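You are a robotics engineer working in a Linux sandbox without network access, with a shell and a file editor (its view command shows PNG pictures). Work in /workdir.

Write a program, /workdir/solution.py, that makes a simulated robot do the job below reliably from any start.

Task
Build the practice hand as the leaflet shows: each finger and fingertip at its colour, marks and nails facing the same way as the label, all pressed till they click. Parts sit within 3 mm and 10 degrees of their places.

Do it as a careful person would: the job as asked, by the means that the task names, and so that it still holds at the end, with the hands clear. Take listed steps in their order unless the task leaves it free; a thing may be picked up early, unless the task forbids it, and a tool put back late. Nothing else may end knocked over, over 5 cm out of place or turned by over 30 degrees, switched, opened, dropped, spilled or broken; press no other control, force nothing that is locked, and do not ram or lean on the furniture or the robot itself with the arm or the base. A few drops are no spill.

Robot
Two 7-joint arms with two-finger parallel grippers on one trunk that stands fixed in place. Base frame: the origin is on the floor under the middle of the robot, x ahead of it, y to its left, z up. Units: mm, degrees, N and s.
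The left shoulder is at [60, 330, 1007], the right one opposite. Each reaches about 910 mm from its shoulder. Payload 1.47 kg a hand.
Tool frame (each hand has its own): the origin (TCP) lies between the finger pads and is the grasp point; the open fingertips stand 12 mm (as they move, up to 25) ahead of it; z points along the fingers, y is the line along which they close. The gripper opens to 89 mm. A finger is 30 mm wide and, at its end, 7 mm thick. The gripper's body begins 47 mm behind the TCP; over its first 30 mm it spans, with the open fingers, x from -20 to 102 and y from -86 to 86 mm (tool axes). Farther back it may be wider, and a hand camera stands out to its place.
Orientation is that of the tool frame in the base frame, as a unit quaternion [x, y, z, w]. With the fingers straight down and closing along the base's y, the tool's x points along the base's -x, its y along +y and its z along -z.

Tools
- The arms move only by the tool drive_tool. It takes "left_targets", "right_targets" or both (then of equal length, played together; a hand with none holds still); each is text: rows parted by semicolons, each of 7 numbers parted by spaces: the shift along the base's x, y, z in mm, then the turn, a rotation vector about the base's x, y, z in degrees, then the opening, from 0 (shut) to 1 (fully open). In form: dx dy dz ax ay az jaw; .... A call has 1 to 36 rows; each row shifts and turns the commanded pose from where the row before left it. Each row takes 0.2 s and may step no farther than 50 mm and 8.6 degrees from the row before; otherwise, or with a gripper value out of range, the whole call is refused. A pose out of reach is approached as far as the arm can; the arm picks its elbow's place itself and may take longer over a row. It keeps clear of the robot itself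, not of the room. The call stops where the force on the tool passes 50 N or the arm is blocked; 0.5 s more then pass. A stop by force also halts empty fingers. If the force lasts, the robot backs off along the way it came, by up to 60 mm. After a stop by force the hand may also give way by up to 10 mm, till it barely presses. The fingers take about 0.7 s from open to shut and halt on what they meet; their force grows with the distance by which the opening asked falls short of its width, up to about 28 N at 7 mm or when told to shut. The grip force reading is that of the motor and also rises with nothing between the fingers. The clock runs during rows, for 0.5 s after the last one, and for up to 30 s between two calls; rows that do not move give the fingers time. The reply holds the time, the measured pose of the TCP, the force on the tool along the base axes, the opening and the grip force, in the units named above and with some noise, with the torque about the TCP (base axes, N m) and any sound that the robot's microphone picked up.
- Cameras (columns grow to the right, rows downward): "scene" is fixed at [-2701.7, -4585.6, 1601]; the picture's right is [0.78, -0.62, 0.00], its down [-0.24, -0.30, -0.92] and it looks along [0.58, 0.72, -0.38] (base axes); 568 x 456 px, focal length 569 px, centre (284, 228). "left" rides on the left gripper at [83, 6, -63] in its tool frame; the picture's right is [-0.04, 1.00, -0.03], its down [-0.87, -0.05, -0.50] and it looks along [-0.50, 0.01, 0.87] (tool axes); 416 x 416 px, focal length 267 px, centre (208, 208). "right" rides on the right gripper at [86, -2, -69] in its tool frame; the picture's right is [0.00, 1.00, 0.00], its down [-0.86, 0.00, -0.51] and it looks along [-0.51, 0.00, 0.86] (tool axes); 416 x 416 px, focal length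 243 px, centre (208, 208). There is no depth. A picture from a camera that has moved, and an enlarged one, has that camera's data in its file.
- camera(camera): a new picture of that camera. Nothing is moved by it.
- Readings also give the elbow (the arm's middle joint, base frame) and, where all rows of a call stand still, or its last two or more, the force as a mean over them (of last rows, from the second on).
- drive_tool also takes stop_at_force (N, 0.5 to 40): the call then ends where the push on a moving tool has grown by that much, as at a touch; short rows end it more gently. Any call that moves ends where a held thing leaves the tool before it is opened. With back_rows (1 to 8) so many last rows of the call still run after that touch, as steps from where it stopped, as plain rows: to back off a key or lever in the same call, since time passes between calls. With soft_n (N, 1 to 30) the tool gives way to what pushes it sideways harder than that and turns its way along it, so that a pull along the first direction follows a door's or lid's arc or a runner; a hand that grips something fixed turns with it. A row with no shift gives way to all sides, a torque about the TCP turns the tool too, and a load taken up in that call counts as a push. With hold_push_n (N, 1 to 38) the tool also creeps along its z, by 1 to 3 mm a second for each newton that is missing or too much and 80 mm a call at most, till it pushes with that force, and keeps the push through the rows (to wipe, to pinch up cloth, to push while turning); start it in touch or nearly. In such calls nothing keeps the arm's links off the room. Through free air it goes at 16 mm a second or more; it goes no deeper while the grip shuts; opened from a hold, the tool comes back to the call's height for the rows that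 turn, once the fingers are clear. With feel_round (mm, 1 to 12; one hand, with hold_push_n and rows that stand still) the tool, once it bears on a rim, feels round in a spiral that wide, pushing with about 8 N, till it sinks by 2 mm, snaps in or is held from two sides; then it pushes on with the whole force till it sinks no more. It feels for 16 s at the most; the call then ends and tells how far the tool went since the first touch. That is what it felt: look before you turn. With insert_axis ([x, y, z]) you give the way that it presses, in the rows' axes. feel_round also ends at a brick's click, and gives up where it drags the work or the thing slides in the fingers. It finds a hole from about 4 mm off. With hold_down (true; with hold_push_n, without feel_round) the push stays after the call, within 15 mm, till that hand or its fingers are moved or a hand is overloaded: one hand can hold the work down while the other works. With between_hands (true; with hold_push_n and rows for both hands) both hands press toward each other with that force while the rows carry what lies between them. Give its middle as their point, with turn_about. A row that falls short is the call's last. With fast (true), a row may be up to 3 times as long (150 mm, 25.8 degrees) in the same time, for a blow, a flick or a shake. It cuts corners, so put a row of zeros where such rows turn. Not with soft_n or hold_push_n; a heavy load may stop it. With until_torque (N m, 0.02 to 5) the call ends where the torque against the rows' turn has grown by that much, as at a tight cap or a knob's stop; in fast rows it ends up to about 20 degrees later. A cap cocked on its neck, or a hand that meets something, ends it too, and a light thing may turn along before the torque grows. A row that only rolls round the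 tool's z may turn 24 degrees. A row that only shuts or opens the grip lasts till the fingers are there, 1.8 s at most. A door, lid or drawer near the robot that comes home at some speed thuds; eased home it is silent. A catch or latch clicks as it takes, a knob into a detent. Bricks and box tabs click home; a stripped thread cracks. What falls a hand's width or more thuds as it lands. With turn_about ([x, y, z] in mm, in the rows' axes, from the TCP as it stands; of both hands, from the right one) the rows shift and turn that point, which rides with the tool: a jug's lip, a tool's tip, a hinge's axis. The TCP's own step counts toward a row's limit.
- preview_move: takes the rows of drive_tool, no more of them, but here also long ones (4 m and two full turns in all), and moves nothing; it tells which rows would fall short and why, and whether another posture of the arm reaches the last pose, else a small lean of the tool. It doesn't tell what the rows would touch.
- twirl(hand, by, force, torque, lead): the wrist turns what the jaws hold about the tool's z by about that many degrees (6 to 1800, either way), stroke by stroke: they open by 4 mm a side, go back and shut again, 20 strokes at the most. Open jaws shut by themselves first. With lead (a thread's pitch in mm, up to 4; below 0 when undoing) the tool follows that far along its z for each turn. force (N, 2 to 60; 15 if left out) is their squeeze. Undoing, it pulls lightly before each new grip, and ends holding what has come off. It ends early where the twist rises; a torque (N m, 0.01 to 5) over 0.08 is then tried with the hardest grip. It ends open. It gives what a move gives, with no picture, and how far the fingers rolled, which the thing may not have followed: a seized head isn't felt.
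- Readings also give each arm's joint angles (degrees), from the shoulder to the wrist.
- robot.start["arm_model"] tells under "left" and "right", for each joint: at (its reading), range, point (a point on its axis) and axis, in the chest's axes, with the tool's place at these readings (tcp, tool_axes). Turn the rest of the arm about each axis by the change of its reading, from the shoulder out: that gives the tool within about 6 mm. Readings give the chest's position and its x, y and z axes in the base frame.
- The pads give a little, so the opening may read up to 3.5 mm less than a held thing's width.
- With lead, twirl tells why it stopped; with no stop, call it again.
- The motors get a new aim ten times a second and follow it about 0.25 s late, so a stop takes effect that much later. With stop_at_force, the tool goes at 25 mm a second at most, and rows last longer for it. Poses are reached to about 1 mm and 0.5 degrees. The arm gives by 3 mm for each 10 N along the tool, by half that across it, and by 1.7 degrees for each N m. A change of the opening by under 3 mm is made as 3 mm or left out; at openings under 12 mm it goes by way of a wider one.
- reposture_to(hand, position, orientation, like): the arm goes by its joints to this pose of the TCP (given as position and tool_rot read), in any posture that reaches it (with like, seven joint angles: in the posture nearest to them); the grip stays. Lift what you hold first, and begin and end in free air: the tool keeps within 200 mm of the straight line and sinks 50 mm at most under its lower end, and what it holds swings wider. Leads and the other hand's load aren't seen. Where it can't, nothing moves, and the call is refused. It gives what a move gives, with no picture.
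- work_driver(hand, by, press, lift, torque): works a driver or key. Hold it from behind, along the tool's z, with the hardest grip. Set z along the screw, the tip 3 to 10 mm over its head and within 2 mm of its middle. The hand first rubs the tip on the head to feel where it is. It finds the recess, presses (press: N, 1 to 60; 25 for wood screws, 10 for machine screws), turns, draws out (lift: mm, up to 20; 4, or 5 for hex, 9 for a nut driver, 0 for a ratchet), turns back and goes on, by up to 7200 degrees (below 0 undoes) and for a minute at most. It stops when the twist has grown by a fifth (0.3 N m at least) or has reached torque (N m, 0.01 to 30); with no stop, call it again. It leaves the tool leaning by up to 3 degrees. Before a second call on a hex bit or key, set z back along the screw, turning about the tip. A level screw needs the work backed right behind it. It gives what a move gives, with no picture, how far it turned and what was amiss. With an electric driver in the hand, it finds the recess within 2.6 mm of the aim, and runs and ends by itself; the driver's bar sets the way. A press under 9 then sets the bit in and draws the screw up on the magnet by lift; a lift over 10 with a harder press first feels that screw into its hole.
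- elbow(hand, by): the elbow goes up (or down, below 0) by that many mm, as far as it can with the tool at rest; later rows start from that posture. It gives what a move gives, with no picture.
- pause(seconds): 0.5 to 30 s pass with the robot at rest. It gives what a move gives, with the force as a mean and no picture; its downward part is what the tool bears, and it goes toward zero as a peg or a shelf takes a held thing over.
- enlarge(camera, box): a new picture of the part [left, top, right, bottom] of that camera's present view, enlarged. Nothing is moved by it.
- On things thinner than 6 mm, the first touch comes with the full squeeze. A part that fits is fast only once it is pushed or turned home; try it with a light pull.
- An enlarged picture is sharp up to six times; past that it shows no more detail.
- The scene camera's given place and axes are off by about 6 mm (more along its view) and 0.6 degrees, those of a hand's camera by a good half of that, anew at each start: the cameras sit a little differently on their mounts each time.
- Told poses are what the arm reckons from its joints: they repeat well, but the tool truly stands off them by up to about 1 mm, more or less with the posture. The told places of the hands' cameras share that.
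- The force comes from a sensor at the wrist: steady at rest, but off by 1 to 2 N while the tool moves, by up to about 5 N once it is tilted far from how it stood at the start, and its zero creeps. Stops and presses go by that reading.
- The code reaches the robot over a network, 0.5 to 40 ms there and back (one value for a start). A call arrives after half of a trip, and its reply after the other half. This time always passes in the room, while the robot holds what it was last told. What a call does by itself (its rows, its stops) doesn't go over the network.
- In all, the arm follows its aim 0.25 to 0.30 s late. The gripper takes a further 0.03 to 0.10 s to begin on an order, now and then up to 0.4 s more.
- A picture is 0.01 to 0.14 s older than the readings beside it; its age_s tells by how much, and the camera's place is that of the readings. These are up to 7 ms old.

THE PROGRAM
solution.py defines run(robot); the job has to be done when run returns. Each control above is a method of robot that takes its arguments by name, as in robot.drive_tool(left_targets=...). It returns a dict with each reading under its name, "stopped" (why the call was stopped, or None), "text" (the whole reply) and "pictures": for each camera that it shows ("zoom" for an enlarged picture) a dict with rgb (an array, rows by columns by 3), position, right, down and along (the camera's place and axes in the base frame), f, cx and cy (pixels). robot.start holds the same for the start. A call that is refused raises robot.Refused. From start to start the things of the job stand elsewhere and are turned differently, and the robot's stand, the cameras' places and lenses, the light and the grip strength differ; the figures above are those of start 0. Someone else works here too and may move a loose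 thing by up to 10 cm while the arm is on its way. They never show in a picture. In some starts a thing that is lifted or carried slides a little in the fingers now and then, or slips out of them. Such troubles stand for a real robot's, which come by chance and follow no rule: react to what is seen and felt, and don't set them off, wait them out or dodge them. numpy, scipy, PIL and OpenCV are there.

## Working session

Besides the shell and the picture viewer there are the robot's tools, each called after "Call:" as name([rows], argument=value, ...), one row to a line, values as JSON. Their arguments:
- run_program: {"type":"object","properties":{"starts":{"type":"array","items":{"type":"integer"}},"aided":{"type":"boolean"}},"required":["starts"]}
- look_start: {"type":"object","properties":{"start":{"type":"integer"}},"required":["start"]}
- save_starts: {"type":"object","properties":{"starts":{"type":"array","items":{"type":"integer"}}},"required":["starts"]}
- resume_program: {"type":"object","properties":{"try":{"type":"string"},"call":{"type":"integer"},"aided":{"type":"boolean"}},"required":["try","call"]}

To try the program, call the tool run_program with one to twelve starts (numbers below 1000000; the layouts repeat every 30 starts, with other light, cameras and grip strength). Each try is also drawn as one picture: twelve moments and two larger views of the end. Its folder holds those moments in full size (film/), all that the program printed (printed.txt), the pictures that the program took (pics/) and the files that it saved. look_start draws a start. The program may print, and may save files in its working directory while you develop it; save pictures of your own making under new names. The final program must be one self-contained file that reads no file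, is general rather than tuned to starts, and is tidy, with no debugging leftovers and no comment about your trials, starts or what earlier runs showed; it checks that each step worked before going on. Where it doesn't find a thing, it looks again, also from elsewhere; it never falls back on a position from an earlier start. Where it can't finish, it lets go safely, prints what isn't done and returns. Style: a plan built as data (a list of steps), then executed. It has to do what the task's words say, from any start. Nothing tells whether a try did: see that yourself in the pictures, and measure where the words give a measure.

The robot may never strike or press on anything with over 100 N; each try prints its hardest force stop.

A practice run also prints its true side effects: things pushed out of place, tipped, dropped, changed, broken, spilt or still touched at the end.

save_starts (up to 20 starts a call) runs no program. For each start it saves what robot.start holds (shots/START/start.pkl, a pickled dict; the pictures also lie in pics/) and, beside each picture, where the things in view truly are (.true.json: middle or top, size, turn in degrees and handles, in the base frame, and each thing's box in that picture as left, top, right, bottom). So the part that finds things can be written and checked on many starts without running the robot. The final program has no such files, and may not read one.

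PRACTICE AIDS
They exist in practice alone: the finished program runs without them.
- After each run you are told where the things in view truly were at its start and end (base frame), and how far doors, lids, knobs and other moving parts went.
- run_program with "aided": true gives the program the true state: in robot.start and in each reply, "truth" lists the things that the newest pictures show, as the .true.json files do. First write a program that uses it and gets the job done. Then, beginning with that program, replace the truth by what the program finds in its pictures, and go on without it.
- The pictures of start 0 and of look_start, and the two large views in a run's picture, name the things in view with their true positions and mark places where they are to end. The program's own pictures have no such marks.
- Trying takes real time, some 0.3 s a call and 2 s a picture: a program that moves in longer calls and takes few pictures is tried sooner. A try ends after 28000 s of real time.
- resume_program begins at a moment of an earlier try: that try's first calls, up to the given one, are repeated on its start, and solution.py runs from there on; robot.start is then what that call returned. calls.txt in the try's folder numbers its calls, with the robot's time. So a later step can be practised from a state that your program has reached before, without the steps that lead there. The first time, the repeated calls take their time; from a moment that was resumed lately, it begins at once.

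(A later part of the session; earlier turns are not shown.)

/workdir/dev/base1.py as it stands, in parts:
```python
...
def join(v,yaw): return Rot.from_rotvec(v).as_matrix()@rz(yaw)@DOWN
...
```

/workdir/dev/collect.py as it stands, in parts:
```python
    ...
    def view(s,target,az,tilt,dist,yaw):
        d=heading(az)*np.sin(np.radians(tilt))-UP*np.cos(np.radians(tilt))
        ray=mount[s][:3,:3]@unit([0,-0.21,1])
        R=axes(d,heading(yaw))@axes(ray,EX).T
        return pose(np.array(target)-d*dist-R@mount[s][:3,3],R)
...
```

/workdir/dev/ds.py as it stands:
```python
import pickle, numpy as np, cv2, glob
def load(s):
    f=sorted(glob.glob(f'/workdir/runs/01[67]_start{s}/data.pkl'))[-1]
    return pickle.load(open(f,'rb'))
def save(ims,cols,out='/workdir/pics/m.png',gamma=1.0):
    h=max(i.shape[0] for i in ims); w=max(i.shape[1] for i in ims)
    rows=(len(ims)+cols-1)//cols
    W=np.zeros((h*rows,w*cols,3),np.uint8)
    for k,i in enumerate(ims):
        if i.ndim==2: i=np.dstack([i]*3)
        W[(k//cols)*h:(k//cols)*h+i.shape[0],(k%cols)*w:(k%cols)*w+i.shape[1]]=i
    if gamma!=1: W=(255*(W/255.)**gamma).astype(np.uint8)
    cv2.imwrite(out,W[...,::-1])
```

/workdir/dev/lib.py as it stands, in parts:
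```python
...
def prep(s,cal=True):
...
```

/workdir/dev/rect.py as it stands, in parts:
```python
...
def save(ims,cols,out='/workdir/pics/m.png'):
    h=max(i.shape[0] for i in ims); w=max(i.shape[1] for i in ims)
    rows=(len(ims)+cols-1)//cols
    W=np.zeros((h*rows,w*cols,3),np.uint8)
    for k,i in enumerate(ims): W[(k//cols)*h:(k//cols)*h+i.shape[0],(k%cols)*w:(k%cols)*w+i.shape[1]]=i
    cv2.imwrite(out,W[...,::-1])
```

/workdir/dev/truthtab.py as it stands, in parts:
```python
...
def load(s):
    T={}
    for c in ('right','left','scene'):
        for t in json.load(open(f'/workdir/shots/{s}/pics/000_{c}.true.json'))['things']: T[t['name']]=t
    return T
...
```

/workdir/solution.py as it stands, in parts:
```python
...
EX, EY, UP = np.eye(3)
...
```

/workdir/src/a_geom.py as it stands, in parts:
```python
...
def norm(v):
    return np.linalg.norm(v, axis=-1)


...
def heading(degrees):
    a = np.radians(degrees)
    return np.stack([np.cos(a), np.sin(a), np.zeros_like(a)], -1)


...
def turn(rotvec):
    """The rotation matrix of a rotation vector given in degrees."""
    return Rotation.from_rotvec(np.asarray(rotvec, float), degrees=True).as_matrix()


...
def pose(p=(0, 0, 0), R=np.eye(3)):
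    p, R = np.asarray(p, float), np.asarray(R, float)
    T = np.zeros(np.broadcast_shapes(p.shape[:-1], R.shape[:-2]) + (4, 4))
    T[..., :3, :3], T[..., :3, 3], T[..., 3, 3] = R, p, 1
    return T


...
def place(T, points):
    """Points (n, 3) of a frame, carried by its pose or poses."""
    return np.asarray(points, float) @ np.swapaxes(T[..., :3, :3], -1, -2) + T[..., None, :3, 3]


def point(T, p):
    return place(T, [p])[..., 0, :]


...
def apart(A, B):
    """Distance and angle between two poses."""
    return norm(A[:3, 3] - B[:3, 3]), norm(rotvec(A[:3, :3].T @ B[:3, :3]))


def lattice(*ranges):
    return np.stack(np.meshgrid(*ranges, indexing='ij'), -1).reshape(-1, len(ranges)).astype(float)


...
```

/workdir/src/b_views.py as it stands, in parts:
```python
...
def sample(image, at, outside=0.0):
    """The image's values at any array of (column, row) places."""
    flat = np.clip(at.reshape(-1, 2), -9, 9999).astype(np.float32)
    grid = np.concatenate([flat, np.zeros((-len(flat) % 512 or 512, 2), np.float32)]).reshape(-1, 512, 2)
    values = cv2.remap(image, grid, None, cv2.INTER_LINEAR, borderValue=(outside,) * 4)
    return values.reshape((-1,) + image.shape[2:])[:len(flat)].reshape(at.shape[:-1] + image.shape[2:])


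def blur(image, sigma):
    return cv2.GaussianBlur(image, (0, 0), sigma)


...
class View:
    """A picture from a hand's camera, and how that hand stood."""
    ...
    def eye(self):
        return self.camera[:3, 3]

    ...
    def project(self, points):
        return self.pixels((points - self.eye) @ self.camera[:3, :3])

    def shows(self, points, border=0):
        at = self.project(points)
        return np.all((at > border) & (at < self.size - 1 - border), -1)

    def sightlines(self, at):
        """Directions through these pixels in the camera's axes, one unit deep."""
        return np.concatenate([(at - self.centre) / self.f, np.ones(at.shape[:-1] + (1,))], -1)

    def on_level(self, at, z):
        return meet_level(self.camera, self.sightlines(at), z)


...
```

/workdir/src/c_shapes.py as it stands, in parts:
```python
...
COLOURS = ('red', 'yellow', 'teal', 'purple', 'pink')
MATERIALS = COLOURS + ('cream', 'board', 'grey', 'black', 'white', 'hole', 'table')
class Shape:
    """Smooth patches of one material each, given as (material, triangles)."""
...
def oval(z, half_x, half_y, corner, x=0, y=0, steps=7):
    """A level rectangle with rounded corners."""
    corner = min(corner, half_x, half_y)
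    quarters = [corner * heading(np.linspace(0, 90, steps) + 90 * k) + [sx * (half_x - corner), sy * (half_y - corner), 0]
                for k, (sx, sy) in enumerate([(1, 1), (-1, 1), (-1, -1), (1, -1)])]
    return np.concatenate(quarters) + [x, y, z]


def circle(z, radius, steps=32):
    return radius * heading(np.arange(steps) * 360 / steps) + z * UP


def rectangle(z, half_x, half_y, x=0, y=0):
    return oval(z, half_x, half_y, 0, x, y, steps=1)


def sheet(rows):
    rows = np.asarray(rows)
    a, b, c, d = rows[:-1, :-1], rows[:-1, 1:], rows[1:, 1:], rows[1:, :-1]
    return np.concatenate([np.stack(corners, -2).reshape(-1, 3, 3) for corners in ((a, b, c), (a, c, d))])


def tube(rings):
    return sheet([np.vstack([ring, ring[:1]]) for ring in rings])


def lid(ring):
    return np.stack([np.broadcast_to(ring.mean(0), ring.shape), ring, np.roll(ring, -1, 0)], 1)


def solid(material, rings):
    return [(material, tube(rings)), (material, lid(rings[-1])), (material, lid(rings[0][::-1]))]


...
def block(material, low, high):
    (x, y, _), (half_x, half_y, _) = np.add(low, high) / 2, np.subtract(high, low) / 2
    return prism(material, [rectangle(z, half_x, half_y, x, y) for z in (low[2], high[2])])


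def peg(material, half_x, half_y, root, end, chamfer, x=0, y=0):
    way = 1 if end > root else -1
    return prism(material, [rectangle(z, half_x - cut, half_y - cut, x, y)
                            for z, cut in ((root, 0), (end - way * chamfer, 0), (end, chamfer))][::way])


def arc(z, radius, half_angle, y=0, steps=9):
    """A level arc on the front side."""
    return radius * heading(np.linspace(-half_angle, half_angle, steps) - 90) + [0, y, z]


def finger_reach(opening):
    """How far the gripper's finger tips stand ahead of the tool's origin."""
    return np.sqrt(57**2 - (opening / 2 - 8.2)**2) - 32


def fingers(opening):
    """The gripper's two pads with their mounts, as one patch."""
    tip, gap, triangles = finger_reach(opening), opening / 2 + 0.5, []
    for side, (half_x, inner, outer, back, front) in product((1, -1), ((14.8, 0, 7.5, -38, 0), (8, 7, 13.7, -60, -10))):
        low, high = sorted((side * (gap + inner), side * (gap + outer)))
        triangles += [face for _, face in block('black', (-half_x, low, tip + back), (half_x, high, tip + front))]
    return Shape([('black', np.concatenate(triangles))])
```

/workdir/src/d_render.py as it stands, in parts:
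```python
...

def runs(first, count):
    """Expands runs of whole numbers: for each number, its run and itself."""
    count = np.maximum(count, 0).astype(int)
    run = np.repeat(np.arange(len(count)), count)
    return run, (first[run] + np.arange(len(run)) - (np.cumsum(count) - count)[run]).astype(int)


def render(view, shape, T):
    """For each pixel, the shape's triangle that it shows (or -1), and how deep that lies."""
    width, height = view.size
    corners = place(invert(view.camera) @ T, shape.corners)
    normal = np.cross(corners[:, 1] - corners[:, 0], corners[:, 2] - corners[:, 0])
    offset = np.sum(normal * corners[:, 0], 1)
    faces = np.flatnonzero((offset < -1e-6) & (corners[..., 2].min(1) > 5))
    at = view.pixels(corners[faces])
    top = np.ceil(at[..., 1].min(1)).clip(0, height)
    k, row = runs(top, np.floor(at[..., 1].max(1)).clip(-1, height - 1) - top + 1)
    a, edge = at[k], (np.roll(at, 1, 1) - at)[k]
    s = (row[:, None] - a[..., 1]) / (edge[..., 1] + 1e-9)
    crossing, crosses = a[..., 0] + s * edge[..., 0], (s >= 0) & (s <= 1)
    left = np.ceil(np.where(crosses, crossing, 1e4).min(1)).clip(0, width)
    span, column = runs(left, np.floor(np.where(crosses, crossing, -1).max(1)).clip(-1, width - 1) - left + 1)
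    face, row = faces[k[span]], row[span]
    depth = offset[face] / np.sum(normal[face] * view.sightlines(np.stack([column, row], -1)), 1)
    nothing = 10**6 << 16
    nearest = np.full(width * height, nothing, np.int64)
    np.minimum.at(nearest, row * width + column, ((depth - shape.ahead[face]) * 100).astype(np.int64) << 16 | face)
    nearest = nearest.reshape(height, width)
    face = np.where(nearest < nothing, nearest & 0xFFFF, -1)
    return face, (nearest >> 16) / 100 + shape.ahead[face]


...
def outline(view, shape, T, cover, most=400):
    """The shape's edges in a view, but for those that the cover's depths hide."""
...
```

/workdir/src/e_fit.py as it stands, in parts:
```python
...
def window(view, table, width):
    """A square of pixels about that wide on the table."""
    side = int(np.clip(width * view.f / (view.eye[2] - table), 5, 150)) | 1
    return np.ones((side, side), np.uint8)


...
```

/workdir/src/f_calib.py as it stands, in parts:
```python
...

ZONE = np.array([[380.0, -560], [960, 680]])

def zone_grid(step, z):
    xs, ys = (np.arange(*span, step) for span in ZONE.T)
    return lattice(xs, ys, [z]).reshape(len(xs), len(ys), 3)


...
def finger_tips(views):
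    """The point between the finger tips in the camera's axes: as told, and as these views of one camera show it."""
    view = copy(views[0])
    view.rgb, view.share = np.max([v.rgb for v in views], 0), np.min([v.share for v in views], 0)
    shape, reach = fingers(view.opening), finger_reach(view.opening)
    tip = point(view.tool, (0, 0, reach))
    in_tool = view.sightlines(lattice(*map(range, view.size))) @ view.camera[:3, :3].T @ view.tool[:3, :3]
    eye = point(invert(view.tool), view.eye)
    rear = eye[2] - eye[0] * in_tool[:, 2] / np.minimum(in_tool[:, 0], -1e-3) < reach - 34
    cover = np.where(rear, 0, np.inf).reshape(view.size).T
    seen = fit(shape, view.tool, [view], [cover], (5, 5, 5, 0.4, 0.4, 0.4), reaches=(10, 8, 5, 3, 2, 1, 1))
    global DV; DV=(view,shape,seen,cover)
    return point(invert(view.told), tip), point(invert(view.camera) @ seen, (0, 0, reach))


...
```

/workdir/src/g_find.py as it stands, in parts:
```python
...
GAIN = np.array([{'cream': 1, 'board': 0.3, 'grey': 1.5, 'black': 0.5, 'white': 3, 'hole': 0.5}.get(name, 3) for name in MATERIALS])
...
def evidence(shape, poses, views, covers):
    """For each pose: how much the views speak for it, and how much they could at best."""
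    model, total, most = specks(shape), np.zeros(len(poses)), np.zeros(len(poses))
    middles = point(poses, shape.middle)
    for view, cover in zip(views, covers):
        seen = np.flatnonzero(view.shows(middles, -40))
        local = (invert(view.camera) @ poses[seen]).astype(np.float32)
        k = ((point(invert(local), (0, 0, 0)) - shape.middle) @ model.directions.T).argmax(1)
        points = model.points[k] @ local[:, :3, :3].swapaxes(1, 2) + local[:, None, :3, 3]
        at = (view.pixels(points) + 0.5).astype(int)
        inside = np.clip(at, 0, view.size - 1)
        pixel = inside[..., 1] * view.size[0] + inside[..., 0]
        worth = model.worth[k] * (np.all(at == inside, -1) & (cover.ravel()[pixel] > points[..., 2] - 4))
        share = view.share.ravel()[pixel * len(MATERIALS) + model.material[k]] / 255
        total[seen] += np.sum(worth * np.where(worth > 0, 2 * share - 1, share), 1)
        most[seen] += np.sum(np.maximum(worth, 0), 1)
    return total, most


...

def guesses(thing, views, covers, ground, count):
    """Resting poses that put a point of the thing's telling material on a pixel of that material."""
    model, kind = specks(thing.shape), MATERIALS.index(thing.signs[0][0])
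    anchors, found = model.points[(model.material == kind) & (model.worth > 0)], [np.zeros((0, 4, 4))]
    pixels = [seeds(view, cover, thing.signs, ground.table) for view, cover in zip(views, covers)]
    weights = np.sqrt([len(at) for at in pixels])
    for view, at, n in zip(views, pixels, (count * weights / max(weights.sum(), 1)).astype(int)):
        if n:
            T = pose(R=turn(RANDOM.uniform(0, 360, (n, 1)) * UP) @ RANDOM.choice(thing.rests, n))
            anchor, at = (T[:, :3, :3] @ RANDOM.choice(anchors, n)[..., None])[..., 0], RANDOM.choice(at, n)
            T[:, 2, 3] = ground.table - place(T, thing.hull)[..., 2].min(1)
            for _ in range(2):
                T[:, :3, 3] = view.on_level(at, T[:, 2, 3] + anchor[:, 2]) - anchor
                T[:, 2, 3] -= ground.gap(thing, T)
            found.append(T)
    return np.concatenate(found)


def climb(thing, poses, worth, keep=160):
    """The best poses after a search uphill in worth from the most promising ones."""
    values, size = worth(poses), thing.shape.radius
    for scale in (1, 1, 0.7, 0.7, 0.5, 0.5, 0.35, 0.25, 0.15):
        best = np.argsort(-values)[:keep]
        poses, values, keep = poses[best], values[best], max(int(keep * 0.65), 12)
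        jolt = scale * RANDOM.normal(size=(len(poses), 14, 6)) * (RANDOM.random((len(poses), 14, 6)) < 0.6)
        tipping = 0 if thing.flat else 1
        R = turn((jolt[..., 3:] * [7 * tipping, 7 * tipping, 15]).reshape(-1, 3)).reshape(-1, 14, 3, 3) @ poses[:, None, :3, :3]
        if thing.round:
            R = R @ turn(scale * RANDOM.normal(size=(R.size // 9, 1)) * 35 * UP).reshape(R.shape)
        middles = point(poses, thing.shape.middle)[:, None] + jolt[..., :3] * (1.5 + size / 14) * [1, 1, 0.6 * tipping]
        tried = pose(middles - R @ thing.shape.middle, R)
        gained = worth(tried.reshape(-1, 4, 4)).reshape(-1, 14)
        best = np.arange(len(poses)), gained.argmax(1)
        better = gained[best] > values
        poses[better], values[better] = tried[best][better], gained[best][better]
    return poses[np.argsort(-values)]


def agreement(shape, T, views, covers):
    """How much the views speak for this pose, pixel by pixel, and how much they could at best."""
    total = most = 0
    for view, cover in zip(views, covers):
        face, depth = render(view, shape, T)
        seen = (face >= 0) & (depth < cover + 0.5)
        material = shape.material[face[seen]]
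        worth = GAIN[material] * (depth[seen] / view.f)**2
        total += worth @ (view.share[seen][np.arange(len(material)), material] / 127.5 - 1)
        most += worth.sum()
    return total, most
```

```bash
cd /workdir && cat > src/c_things.py <<'E'


# ---------------------------------------------------------------- the kit

FINGER_LENGTH = {'red': 34, 'yellow': 50, 'teal': 59, 'purple': 54, 'pink': 39}
SOCKETS = {'red': (-67, 0, 68), 'yellow': (-34.5, 0, 112), 'teal': (-11.5, 0, 112),
           'purple': (11.5, 0, 112), 'pink': (34.5, 0, 112)}
RACK_HOLES = [(x, 40, 19) for x in range(-100, 101, 50)]
BOARD_THICKNESS = 6
UPRIGHT = np.eye(3)[None]
ON_ITS_SIDE = turn(90 * EX) @ turn(np.arange(0, 360, 15)[:, None] * UP)


def finger_shape(colour):
    length = FINGER_LENGTH[colour]
    heights, radii = length * np.array([0, 0.37, 0.5, 0.58, 0.66, 1]), (9.05, 8.55, 9, 7.9, 8.7, 8)
    mark = sheet([arc(z, np.interp(z, heights, radii) + 0.15, 47) for z in (2.1, 14)])
    return Shape(solid('cream', list(map(circle, heights, radii))) + [(colour, mark)]
                 + peg(colour, 4.2, 2.95, 0, -12, 1) + peg(colour, 3.25, 1.9, length, length + 8.9, 0.65))


def tip_shape(colour):
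    nail = [np.vstack([arc(z, 8.6, half_angle), arc(z, 7.6, half_angle)[::-1]])
            for z, half_angle in ((3.3, 32), (8.5, 62), (18, 64), (26.2, 54), (32.1, 31), (35, 8))]
    return Shape(solid('cream', list(map(circle, (0, 15.2, 20.2, 23.5), (8, 8, 6.65, 3.1))))
                 + [(colour, tube(nail)), ('hole', lid(rectangle(0, 3.6, 2.3)[::-1]))])


def palm_shape():
    body = ((0, 27.9, 18.8), (18, 27.3, 19), (28, 28.7, 18.3), (45, 36.6, 17.5), (62, 43.1, 16.2),
            (80, 46.1, 15), (100, 47.2, 13.3), (112, 46.8, 12))
    ball = ((26, 8, 6.7, -20.6), (40, 20, 14, -39.3), (52, 23.3, 13.3, -53.9), (68, 16.5, 11.1, -63.6))
    return Shape(solid('cream', [oval(z, half_x, half_y, half_y) for z, half_x, half_y in body])
                 + solid('cream', [oval(z, half_x, half_y, half_y, x) for z, half_x, half_y, x in ball])
                 + [('hole', lid(rectangle(z, 4.7, 3.2, x))) for x, _, z in SOCKETS.values()]
                 + [('hole', lid(rectangle(0, 12.2, 7.2)[::-1]))])


def stand_shape():
    return Shape(solid('black', [circle(z, radius, 48) for z, radius in ((0, 62), (14.5, 62), (18, 58.2))])
                 + solid('grey', [oval(z, 29, 20, 18) for z in (18, 23)]) + peg('grey', 11.8, 6.7, 23, 46, 0.9)
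                 + [('white', lid(rectangle(18.2, 32.3, 8.3, 0, -36.1)))])


def rack_shape():
    """The pink board, with its bar of holes for the fingers and its pins for the fingertips."""
    return Shape(solid('board', [oval(z, 135, 85, 12) for z in (0, BOARD_THICKNESS)])
                 + solid('grey', [oval(z, 118, 12.3, 2, 0, 40) for z in (BOARD_THICKNESS, 19)])
                 + [face for x in range(-90, 91, 45) for face in peg('grey', 2.8, 1.8, BOARD_THICKNESS, 13, 0.3, x, -40)]
                 + [('hole', lid(rectangle(z, 5, 3.45, x, y))) for x, y, z in RACK_HOLES])


def palm_board_shape():
    return Shape(solid('grey', [oval(z, 90, 60, 12) for z in (0, BOARD_THICKNESS)]))


def leaflet_shape():
    slopes = [sheet([[(x, side * 96 * (1 - s), 265 * s) for x in (-210, 210)] for s in np.linspace(0, 1, 27)])
              for side in (1, -1)]
    return Shape([('cream', np.concatenate(slopes + [slope[:, ::-1] for slope in slopes]))])


@dataclass(eq=False)
class Thing:
    """Something on the table. A part belongs at its seat on its base, and goes that deep in.

    The signs tell where to look for it: (material, width of a square, least share of that square)."""
    name: str
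    kind: str
    shape: Shape
    signs: list
    rests: np.ndarray
    base: 'Thing' = None
    seat: tuple = None
    depth: float = 0
    pose: np.ndarray = None
    fitted: bool = False

    def __post_init__(self):
        corners = self.shape.corners.reshape(-1, 3)
        self.hull = corners[np.unique((corners @ lattice(*[range(-2, 3)] * 3).T).argmax(0))]
        self.flat, self.round = self.base is None, self.kind in ('finger', 'tip')

    @property
    def middle(self):
        return point(self.pose, self.shape.middle)

    @property
    def home(self):
        return self.base.pose @ pose(self.seat)


def kit():
    """All known things by name, in the order in which they are best looked for."""
    stand = Thing('stand', 'stand', stand_shape(), [('white', 8, 0.6), ('black', 45, 0.5)], UPRIGHT, fitted=True)
    palm = Thing('palm', 'palm', palm_shape(), [('cream', 16, 0.85)], turn([0 * EX, 93 * EX, -93 * EX]), stand, (0, 0, 24), 22)
    things = [Thing('leaflet', 'leaflet', leaflet_shape(), [('cream', 110, 0.7)], UPRIGHT),
              Thing('rack', 'board', rack_shape(), [('board', 30, 0.9)], UPRIGHT), stand, palm,
              Thing('palm board', 'board', palm_board_shape(), [('grey', 25, 0.8)], UPRIGHT)]
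    rests = np.concatenate([ON_ITS_SIDE, UPRIGHT.repeat(12, 0)])
    fingers = [Thing(f'{colour} finger', 'finger', finger_shape(colour), [(colour, 2, 0.4), ('cream', 22, 0.08)], rests,
                     palm, SOCKETS[colour], 12) for colour in COLOURS]
    tips = [Thing(f'{colour} tip', 'tip', tip_shape(colour), finger.signs, rests, finger, (0, 0, FINGER_LENGTH[colour]), 9)
            for colour, finger in zip(COLOURS, fingers)]
    return {thing.name: thing for thing in things + fingers + tips}
E
python3 - <<'E'
s=open('/workdir/src/c_shapes.py').read()
a=s.index("def fingers(")
s=s[:a]+'''def finger_boxes(opening):
    """The gripper's fingers as boxes in the tool's frame, two of each: pads, their mounts, links and knuckles."""
    tip, gap = finger_reach(opening), opening / 2 + 0.5
    boxes = [((-14.8, gap, tip - 38), (14.8, gap + 7.5, tip)), ((-8, gap + 7, tip - 60), (8, gap + 13.7, tip - 10)),
             ((-11, gap + 4, tip - 60), (11, gap + 27, tip - 34)), ((-11, 14, -50), (11, 56 + 0.34 * opening, tip - 52))]
    return np.sort([np.multiply(box, (1, side, 1)) for box in boxes for side in (1, -1)], 1)


def boxes_shape(boxes):
    return Shape([('black', np.concatenate([face for box in boxes for _, face in block('black', *box)]))])
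'''
open('/workdir/src/c_shapes.py','w').write(s)
s=open('/workdir/src/f_calib.py').read()
s=s.replace("shape, reach = fingers(view.opening), finger_reach(view.opening)","shape, reach = boxes_shape(finger_boxes(view.opening)[:4]), finger_reach(view.opening)")
open('/workdir/src/f_calib.py','w').write(s)
E
cat >> dev/lib.py <<'E'
def fingers(o): return boxes_shape(finger_boxes(o))
FAR=np.full((416,416),1e5)
def draw(view,items,scale=2,crop=None,gamma=0.75):
    im=cv2.resize((255*(view.rgb/255)**gamma).astype(np.uint8),None,fx=scale,fy=scale,interpolation=cv2.INTER_CUBIC); pts=[]
    for sh,T in items:
        o=outline(view,sh,T,FAR,3000)
        for p in o.at: im[int((p[1]+.5)*scale),int((p[0]+.5)*scale)]=(0,255,0); 
        pts.append(o.at)
    if crop:
        pts=np.concatenate(pts)
        if len(pts)<5: return np.zeros((crop,crop,3),np.uint8)
        c=(pts.min(0)+pts.max(0))/2*scale; c=np.clip(c,crop/2,416*scale-crop/2).astype(int)-crop//2
        im=im[c[1]:c[1]+crop,c[0]:c[0]+crop]
    return im
TN={'leaflet':'practice hand leaflet','rack':'pink parts board','stand':'practice hand stand','palm':'plastic palm','palm board':'grey parts board','red finger':'plastic thumb','yellow finger':'plastic index finger','teal finger':'plastic long finger','purple finger':'plastic ring finger','pink finger':'plastic little finger',**{c+' tip':c+' fingertip' for c in COLOURS}}
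E
export OMP_NUM_THREADS=1 OPENBLAS_NUM_THREADS=1; cat > /tmp/v1.py <<'E'
exec(open('/workdir/dev/lib.py').read())
cal=pickle.load(open('/workdir/dev/cal.pkl','rb'))
ims=[]
tr,V,z=prep(42); v=V[0]
def bx(o): return [(boxes_shape([b]),v.tool) for b in finger_boxes(o)]
ims.append(draw(v,bx(v.opening),1,gamma=.45))
for f,s in (('010_start2',2),('014_start0',0)):
    for l in pickle.load(open(f'runs/{f}/log.pkl','rb')):
        v=View(l['pic'],l['side'],pose(l['p'],l['R']),l['open'],cal[s][0][l['side']])
        print(f,l['name'],l['side'],v.f,l['open'])
        if v.f<300 or s==0: ims.append(draw(v,bx(v.opening),1,gamma=.45))
save(ims[:16],4)
E
python3 /tmp/v1.py
```

```text
010_start2 held left 254.8 28.7
010_start2 held left 254.8 28.7
010_start2 after left 254.8 45.2
010_start2 held right 235.5 17.2
010_start2 heldz right 556.6 17.2
010_start2 heldz right 624.0 17.2
010_start2 heldz right 624.0 17.2
014_start0 pre left 755.9 33.9
014_start0 in left 665.4 33.9
014_start0 held left 665.4 0.0
014_start0 pre left 788.1 33.9
014_start0 in left 707.8 33.9
014_start0 held left 703.3 17.1
014_start0 held right 712.1 0.0
014_start0 in right 849.8 0.0
014_start0 after right 864.3 30.1
014_start0 held right 712.1 17.1
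014_start0 in right 754.7 17.1
014_start0 after right 790.0 30.1
```

View /workdir/pics/m.png

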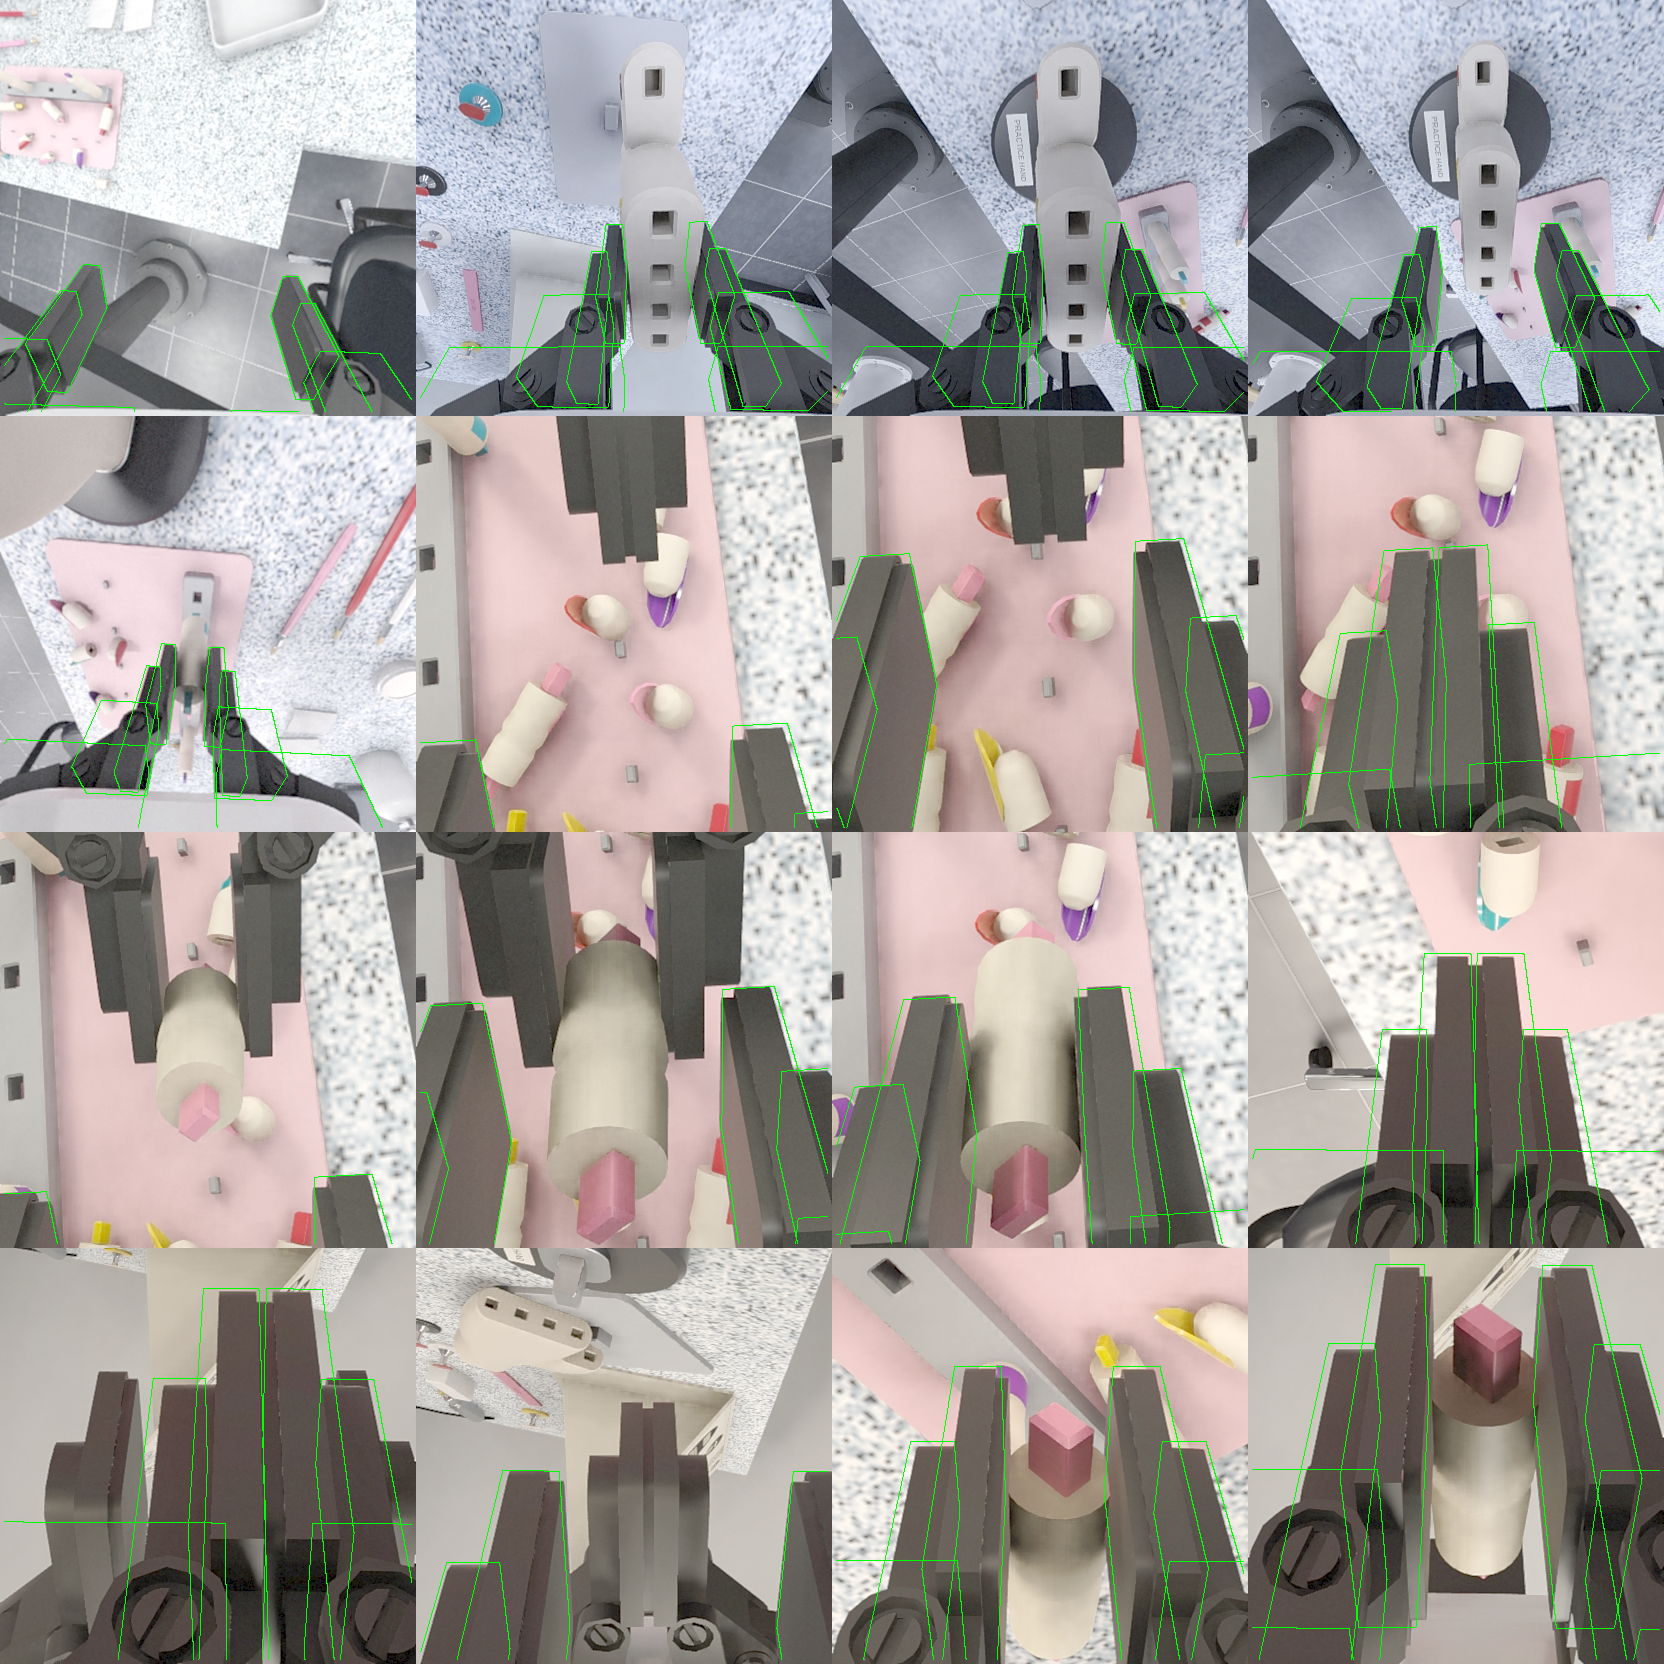

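```bash
cd /workdir && python3 - <<'E'
s=open('/workdir/src/c_shapes.py').read()
s=s.replace("""             ((-11, gap + 4, tip - 60), (11, gap + 27, tip - 34)), ((-11, 14, -50), (11, 56 + 0.34 * opening, tip - 52))]""",
"""             ((-10, gap + 3, tip - 60), (10, gap + 17, tip - 31)), ((-10, gap + 4, -50), (10, gap + 30, tip - 44)),
             ((-10, 14, -60), (10, 54 + 0.36 * opening, tip - 56))]""").replace("pads, their mounts, links and knuckles","pads, their mounts, then the links")
open('/workdir/src/c_shapes.py','w').write(s)
s=open('/workdir/src/g_find.py').read()
s=s.replace("seen = np.flatnonzero(view.shows(middles, -40))","seen = np.flatnonzero(view.glimpses(middles, shape.radius))")
s=s.replace("def guesses(thing, views, covers, ground, count)","def guesses(thing, views, covers, ground, count=3000)")
s=s.replace("        best = np.argsort(-values)[:keep]\n","""        best = np.argsort(-values)
        best = best[crowding(point(poses[best], thing.shape.middle), 1.5 * size) < keep / 3][:keep]
""")
s=s.replace("def climb(",'''def crowding(points, width):
    """For each point, how many earlier ones lie in the same square of that width."""
    square = (points[:, :2] // width) @ (1000, 1)
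    order = np.argsort(square, kind='stable')
    count = np.empty(len(points))
    count[order] = np.arange(len(points)) - np.searchsorted(square[order], square[order])
    return count


def climb(''')
a=s.index("def agreement")
s=s[:a]+'''def agreement(thing, T, views, covers):
    """How well the views bear this pose out, from -1 to 1; what is barely in view scores near 0."""
    shape, total, most = thing.shape, 0, 0.3 * thing.shape.radius**2
    own = [MATERIALS.index(material) for material, _, _ in thing.signs if thing.base]
    for view, cover in zip(views, covers):
        face, depth = render(view, shape, T)
        seen = (face >= 0) & (depth < cover + 0.5)
        if not seen.any():
            continue
        material, grain = shape.material[face[seen]], depth[seen].mean() / view.f
        total += grain**2 * GAIN[material] @ (view.share[seen][np.arange(len(material)), material] / 127.5 - 1)
        most += grain**2 * GAIN[material].sum()
        off = grain * cv2.distanceTransform((face < 0).astype(np.uint8), cv2.DIST_L2, 3)
        beside = (off > 0.6 + grain) & (off < 3 + grain) & (cover > depth[seen].max())
        total -= grain**2 * view.share[beside][:, own].sum(0) @ GAIN[own] / 510
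    return total / most
'''
open('/workdir/src/g_find.py','w').write(s)
s=open('/workdir/src/b_views.py').read()
s=s.replace("    def sightlines(",'''    def glimpses(self, middles, radius):
        """Whether some of a ball about each of these points is in the picture."""
        depth = (middles - self.eye) @ self.camera[:3, 2:3]
        return (depth[..., 0] > 20) & self.shows(middles, -0.7 * radius * self.f / np.maximum(depth, 20))

    def sightlines(''')
open('/workdir/src/b_views.py','w').write(s)
E
cat > src/h_scene.py <<'E'


# ---------------------------------------------------------------- what is where

SURE = 0.4
CLUTTER_STEP, CLUTTER_TOP = 5, 280


def cells(points):
    """Row and column of each point in the zone's maps of square millimetres."""
    at = np.clip(points[..., :2] - ZONE[0] + 0.5, 0, ZONE[1] - ZONE[0] - 1).astype(int)
    return at[..., 0], at[..., 1]


def disc(radius):
    return (norm(lattice(*[range(-int(radius), int(radius) + 1)] * 2)) <= radius).reshape(-1, 2 * int(radius) + 1).astype(np.uint8)


def heights_of(triangles, floor):
    """A map of the zone with the height of whatever is uppermost."""
    heights, tops = np.full((ZONE[1] - ZONE[0]).astype(int), floor, np.float32), triangles[..., 2].max(1)
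    corners = np.rint(16 * (triangles[..., :2] - ZONE[0])[..., ::-1]).astype(np.int32, order='C')
    for k in np.argsort(tops):
        cv2.fillConvexPoly(heights, corners[k], max(float(tops[k]), floor), shift=4)
    return heights


class Scene:
    """The table, the known things on it, and the height of all else that stands there."""

    def __init__(self, table):
        self.table, self.things = table, kit()
        self.grid = zone_grid(CLUTTER_STEP, 0)
        self.clutter = np.full(self.grid.shape[:2], CLUTTER_TOP, np.float32)
        self.bare = np.zeros(self.grid.shape[:2])
        self.inland = None

    def known(self, but=()):
        return [thing for thing in self.things.values() if thing.pose is not None and thing not in but]

    def ground(self, points):
        """The height of the table, or of a board on it, under these points."""
        height = np.full(points.shape[:-1], self.table)
        for board in self.known():
            if board.kind == 'board':
                local = (points - board.pose[:3, 3]) @ board.pose[:3, :2]
                height[np.all(abs(local) < board.shape.high[:2], -1)] = self.table + BOARD_THICKNESS
        return height

    def gap(self, thing, poses):
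        points = place(poses, thing.hull)
        return (points[..., 2] - (self.table if thing.flat else self.ground(points))).min(-1)

    def depths(self, view, things):
        layers = [render(view, thing.shape, thing.pose)[1] + 5 * (thing.kind == 'board')
                  for thing in things if view.glimpses(thing.middle, thing.shape.radius)]
        return np.min(layers + [np.full(view.size[::-1], NOTHING)], 0)

    def cover(self, view, but):
        """For each pixel, how deep the nearest of the gripper's fingers and the other things lies."""
        hand = render(view, boxes_shape(finger_boxes(view.opening)), view.tool)[1]
        return np.minimum(cv2.erode(hand, disc(view.f / 160)), self.depths(view, self.known(but)))

    def settle(self, thing, T, views, covers, leeway=None, frame=np.eye(3)):
        """The best pose near T, and its score. A round part is also tried turned about its axis."""
        leeway = leeway or ((12, 12, 1, 0.1, 0.1, 10) if thing.flat else (8, 8, 2, 15, 15, 20))
        wide = 3 + thing.shape.radius / 18
        poses = [fit(thing.shape, T, views, covers, leeway, frame, (wide, wide, wide / 2, 2, 1.2, 0.7))]
        if thing.round:
            turned = poses[0] @ pose(R=turn(np.arange(30, 360, 30)[:, None] * UP))
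            rival = max(turned, key=lambda T: agreement(thing, T, views, covers))
            poses.append(fit(thing.shape, rival, views, covers, leeway, frame, (2, 2, 1.2, 0.7)))
        scores = [agreement(thing, T, views, covers) - 0.01 * k for k, T in enumerate(poses)]
        return poses[np.argmax(scores)], max(scores)

    def search(self, thing, views):
        """The likeliest pose of a resting thing anywhere in these views, and its score."""
        solids = [other for other in self.known([thing]) if other.kind not in ('board', 'stand')]
        covers = [self.cover(view, [thing]) for view in views]
        free = [cover * (self.depths(view, solids) >= NOTHING) for view, cover in zip(views, covers)]

        def worth(poses):
            total, most = evidence(thing.shape, poses, views, free)
            return total / (most + 3 * thing.shape.radius**2) - 0.3 * np.log1p((self.gap(thing, poses) / 15)**2)

        poses, found = guesses(thing, views, free, self), [(None, -1)]
        poses = climb(thing, poses, worth) if len(poses) else poses
        while len(poses) and len(found) < 4 and (len(found) == 1 or worth(poses[:1])[0] > 0.1):
            middles = point(poses, thing.shape.middle)
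            near = [k for k, view in enumerate(views) if view.glimpses(middles[0], thing.shape.radius)]
            found.append(self.settle(thing, poses[0], [views[k] for k in near], [covers[k] for k in near]))
            poses = poses[norm(place(poses, thing.hull) - place(poses[0], thing.hull)).mean(1) > 0.6 * thing.shape.radius]
        return max(found, key=lambda pair: pair[1])

    def find(self, thing, views):
        T, score = self.search(thing, views)
        if score > (0.1 if thing.flat else SURE):
            thing.pose = T
        return thing.pose is T is not None

    def carve(self, view):
        """Clears the clutter map wherever the view looks through to the table or to a known thing."""
        pixels = lattice(*map(range, view.size)).reshape(*view.size, 2).swapaxes(0, 1)
        depth = (view.on_level(pixels, self.table) - view.eye) @ view.camera[:3, 2]
        hand = self.cover(view, self.known()) < NOTHING
        bare = cv2.blur(view.share[..., MATERIALS.index('table')], window(view, self.table, 12).shape) > 130
        plain = bare & ~hand
        for thing in self.known():
            face, near = render(view, thing.shape, thing.pose)
            front = (face >= 0) & (near < depth)
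            plain[front], bare[front], depth[front] = True, False, near[front]
        plain = cv2.morphologyEx(plain.astype(np.uint8), cv2.MORPH_CLOSE, window(view, self.table, 7))
        depth = np.where((plain > 0) & ~hand, depth, 0).astype(np.float32)
        for height in range(0, CLUTTER_TOP, 8):
            points = self.grid + (self.table + height) * UP
            ahead = (points - view.eye) @ view.camera[:3, 2]
            clear = (ahead > 20) & (sample(depth, view.project(points)) > ahead - 8)
            self.clutter[clear] = np.minimum(self.clutter[clear], height)
        self.bare += sample(np.where(bare, 1, -1 + plain).astype(np.float32) * ~hand, view.project(self.grid + self.table * UP))

    def find_table_edge(self):
        """Notes, for each place in the zone, how far it lies behind the table's front edge."""
        votes, best = np.sign(self.bare).ravel(), []
        for direction in heading(np.arange(-40.0, 41)):
            along = self.grid.reshape(-1, 3) @ direction
            order = np.argsort(-along)
            behind = np.cumsum(np.where(votes > 0, 1, 0.4 * votes)[order])
            best.append((behind.max(), along[order][behind.argmax()], direction))
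        _, edge, direction = max(best, key=lambda entry: entry[0])
        self.inland = (zone_grid(1, 0) @ direction - edge).astype(np.float32)

    def relief(self, but=()):
        """A map of the height of everything on the table, but for those things."""
        things = self.known(but)
        triangles = [place(thing.pose, thing.shape.corners) for thing in things]
        triangles += [place(thing.pose, PALM_POST.corners) for thing in things if thing.name == 'palm board']
        heights = heights_of(np.concatenate(triangles), self.table)
        under = cv2.dilate(heights, disc(9))[::CLUTTER_STEP, ::CLUTTER_STEP] > self.table + 1
        self.clutter[under | (self.inland[::CLUTTER_STEP, ::CLUTTER_STEP] < 12)] = 0
        clutter = cv2.resize(cv2.medianBlur(self.clutter, 3), heights.shape[::-1], interpolation=cv2.INTER_NEAREST)
        return np.maximum(heights, self.table + clutter, dtype=np.float32)
E
python3 - <<'E'
s=open('/workdir/src/c_things.py').read()
s=s.replace("BOARD_THICKNESS = 6\n","BOARD_THICKNESS = 6\nPALM_POST = Shape(block('grey', (-29, -6, 0), (29, 6, 18)))\n")
open('/workdir/src/c_things.py','w').write(s)
s=open('/workdir/src/d_render.py').read()
s=s.replace("def runs(","NOTHING = 10000.0\n\n\ndef runs(").replace("nothing = 10**6 << 16","nothing = int(100 * NOTHING) << 16").replace("return face, (nearest >> 16) / 100 + shape.ahead[face]","return face, (nearest >> 16) / 100 + shape.ahead[face] * (face >= 0)")
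open('/workdir/src/d_render.py','w').write(s)
s=open('/workdir/src/f_calib.py').read()
s=s.replace("ZONE = np.array([[380.0, -560], [960, 680]])","ZONE = np.array([[300.0, -620], [1000, 780]])")
open('/workdir/src/f_calib.py','w').write(s)
E
cat > dev/t_find.py <<'E'
exec(open('/workdir/dev/lib.py').read())
K=kit()
for s in map(int,sys.argv[1:]):
    tr,V,z=prep(s); S=Scene(z); t0=time.time(); I=pickle.load(open(f'dev/inst_{s}.pkl','rb'))
    S.things=K; line=[]
    for th in K.values(): th.pose=None
    for th in K.values():
        vs=[v for v in V if (v.name=='wide' if not th.round else v.name=='board')]
        T,q=S.search(th,vs); n=TN[th.name]
        if T is None: line.append(th.name+' NONE'); continue
        if q>0: th.pose=T
        e=norm(point(T,th.shape.middle)-tr[n]['centre']) if n in tr else 0
        a=apart(T,I[n])[1] if n in I and th.name!='palm board' else 0
        line.append(('%s %.0fmm %.0fdeg '%(th.name.upper(),e,a) if e>5 or a>10 else '')+'%.2f'%q)
    print(s,'%.0fs'%(time.time()-t0),' | '.join(line),flush=True)
    pickle.dump({n:t.pose for n,t in K.items()},open(f'dev/found_{s}.pkl','wb'))
E
cat > dev/par.sh <<'E'
#!/bin/bash
# usage: par.sh script [starts...]   runs in two processes
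export OMP_NUM_THREADS=1 OPENBLAS_NUM_THREADS=1
s=$1; shift; a=("$@"); [ ${#a[@]} = 0 ] && a=(0 1 2 3 4 5 6 7 8 9 40 41 42 43 44 45 46 47 48 49)
n=$(( (${#a[@]}+1)/2 ))
python3 $s ${a[@]:0:$n} > /tmp/pa.txt 2>&1 & python3 $s ${a[@]:$n} > /tmp/pb.txt 2>&1; wait; cat /tmp/pa.txt /tmp/pb.txt
E
chmod +x dev/par.sh; dev/par.sh dev/t_find.py
```

```text
0 18s 0.27 | 0.31 | 0.67 | 0.89 | PALM BOARD 6mm 0deg 0.68 | 0.74 | YELLOW FINGER 1mm 63deg 0.76 | 0.68 | 0.69 | PINK FINGER 1mm 42deg 0.66 | 0.65 | 0.83 | 0.74 | 0.73 | 0.64
1 11s leaflet NONE | RACK 30mm 0deg 0.08 | STAND 649mm 30deg 0.18 | PALM 570mm 100deg -0.56 | PALM BOARD 812mm 0deg 0.35 | 0.53 | YELLOW FINGER 2mm 28deg 0.77 | 0.47 | 0.62 | 0.70 | 0.50 | 0.51 | 0.60 | 0.73 | 0.60
2 15s LEAFLET 120mm 0deg 0.60 | 0.23 | 0.52 | 0.84 | PALM BOARD 6mm 0deg 0.66 | RED FINGER 1mm 178deg 0.57 | 0.86 | 0.77 | 0.59 | 0.69 | 0.20 | 0.78 | 0.64 | 0.73 | 0.68
3 13s leaflet NONE | 0.28 | 0.42 | PALM 665mm 102deg 0.25 | PALM BOARD 288mm 0deg 0.76 | 0.66 | 0.77 | 0.44 | 0.60 | PINK FINGER 1mm 67deg 0.56 | -0.09 | 0.66 | 0.52 | 0.64 | 0.54
4 14s LEAFLET 873mm 0deg -0.17 | 0.33 | 0.49 | PALM 572mm 65deg 0.68 | PALM BOARD 7mm 0deg 0.81 | 0.73 | 0.79 | 0.75 | 0.65 | 0.72 | 0.66 | 0.88 | 0.73 | 0.63 | 0.69
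5 14s leaflet NONE | RACK 50mm 0deg 0.11 | 0.41 | PALM 331mm 107deg 0.04 | PALM BOARD 842mm 0deg 0.50 | 0.61 | 0.72 | 0.56 | 0.62 | 0.69 | 0.23 | 0.74 | 0.59 | 0.47 | 0.72
6 13s leaflet NONE | 0.15 | STAND 349mm 153deg 0.26 | PALM 119mm 127deg -0.60 | PALM BOARD 259mm 0deg 0.58 | 0.74 | YELLOW FINGER 1mm 109deg 0.82 | TEAL FINGER 0mm 177deg 0.64 | 0.77 | 0.63 | 0.64 | 0.86 | 0.16 | 0.74 | 0.51
7 13s 0.20 | 0.30 | 0.67 | PALM 20mm 167deg 0.61 | PALM BOARD 786mm 0deg 0.78 | 0.58 | YELLOW FINGER 0mm 180deg 0.71 | 0.78 | 0.75 | 0.76 | 0.70 | 0.82 | 0.66 | 0.72 | 0.71
8 17s LEAFLET 51mm 0deg 0.41 | 0.46 | 0.60 | 0.89 | PALM BOARD 731mm 0deg 0.80 | RED FINGER 1mm 75deg 0.77 | YELLOW FINGER 1mm 71deg 0.81 | 0.71 | 0.77 | PINK FINGER 1mm 49deg 0.77 | 0.69 | 0.85 | 0.70 | 0.76 | 0.60
9 14s 0.25 | 0.26 | 0.47 | 0.89 | PALM BOARD 6mm 0deg 0.68 | 0.81 | 0.67 | 0.74 | 0.70 | 0.77 | 0.78 | 0.79 | 0.69 | 0.64 | PINK TIP 168mm 15deg 0.75
40 15s 0.36 | 0.37 | 0.42 | 0.89 | PALM BOARD 263mm 0deg 0.70 | 0.68 | 0.75 | TEAL FINGER 1mm 12deg 0.60 | 0.70 | 0.59 | 0.57 | 0.77 | 0.65 | 0.63 | 0.46
41 14s 0.21 | 0.36 | 0.33 | PALM 589mm 160deg 0.75 | PALM BOARD 812mm 0deg 0.65 | RED FINGER 1mm 107deg 0.60 | 0.80 | 0.75 | 0.69 | 0.75 | 0.41 | 0.82 | 0.72 | 0.76 | 0.66
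42 12s LEAFLET 19mm 0deg 0.06 | 0.34 | 0.67 | 0.89 | PALM BOARD 327mm 0deg 0.63 | 0.61 | 0.78 | TEAL FINGER 2mm 29deg 0.70 | 0.73 | 0.69 | 0.62 | 0.76 | 0.58 | 0.77 | 0.53
43 16s LEAFLET 205mm 0deg 0.43 | 0.41 | 0.52 | 0.79 | 0.75 | 0.71 | 0.74 | TEAL FINGER 1mm 21deg 0.55 | 0.65 | 0.65 | 0.29 | 0.70 | 0.63 | 0.69 | 0.79
44 18s LEAFLET 131mm 0deg 0.03 | 0.42 | 0.50 | 0.83 | PALM BOARD 7mm 0deg 0.76 | 0.59 | 0.87 | TEAL FINGER 1mm 38deg 0.55 | 0.75 | PINK FINGER 1mm 107deg 0.69 | 0.62 | 0.83 | 0.54 | 0.64 | 0.65
45 16s LEAFLET 104mm 0deg 0.15 | 0.36 | 0.52 | 0.82 | PALM BOARD 6mm 0deg 0.72 | 0.70 | 0.74 | 0.66 | 0.67 | 0.67 | 0.56 | 0.75 | 0.62 | 0.31 | 0.72
46 13s 0.09 | 0.30 | 0.62 | 0.85 | PALM BOARD 855mm 0deg 0.77 | RED FINGER 1mm 112deg 0.75 | 0.83 | TEAL FINGER 2mm 17deg 0.81 | PURPLE FINGER 1mm 13deg 0.79 | 0.72 | 0.60 | 0.88 | 0.69 | 0.77 | 0.74
47 16s LEAFLET 57mm 0deg 0.22 | 0.47 | 0.65 | PALM 24mm 174deg 0.76 | PALM BOARD 718mm 0deg 0.78 | 0.64 | 0.82 | 0.72 | 0.71 | 0.67 | 0.66 | 0.77 | 0.59 | 0.62 | 0.65
48 17s 0.33 | 0.36 | 0.54 | 0.88 | PALM BOARD 348mm 0deg 0.82 | RED FINGER 2mm 16deg 0.77 | 0.84 | 0.69 | 0.73 | PINK FINGER 1mm 60deg 0.68 | 0.62 | 0.84 | 0.69 | 0.75 | 0.76
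49 16s LEAFLET 130mm 0deg 0.31 | 0.30 | 0.51 | 0.84 | PALM BOARD 5mm 0deg 0.84 | 0.66 | 0.70 | 0.72 | PURPLE FINGER 2mm 40deg 0.71 | 0.66 | 0.45 | 0.76 | 0.68 | 0.70 | 0.60
```

```bash
cd /workdir && export OMP_NUM_THREADS=1 OPENBLAS_NUM_THREADS=1; cat > /tmp/v1.py <<'E'
exec(open('/workdir/dev/lib.py').read())
K=kit(); ims=[]
for s in (1,3,6,41,44,47):
    tr,V,z=prep(s); F=pickle.load(open(f'dev/found_{s}.pkl','rb'))
    for v in V:
        if v.name=='wide': 
            if s==1: print(v.eye)
            ims.append(cv2.resize(draw(v,[(K[n].shape,T) for n,T in F.items() if T is not None and not K[n].round],1,gamma=1),(277,277),interpolation=cv2.INTER_AREA))
save(ims,6)
E
python3 /tmp/v1.py
```

```text
[ 614.6  -361.93 1096.83]
[ 613.76  -78.61 1098.43]
[ 567.22  -80.19 1099.28]
[ 532.31  145.66 1184.07]
[ 656.38  328.73 1185.97]
[ 565.48  336.73 1189.19]
```

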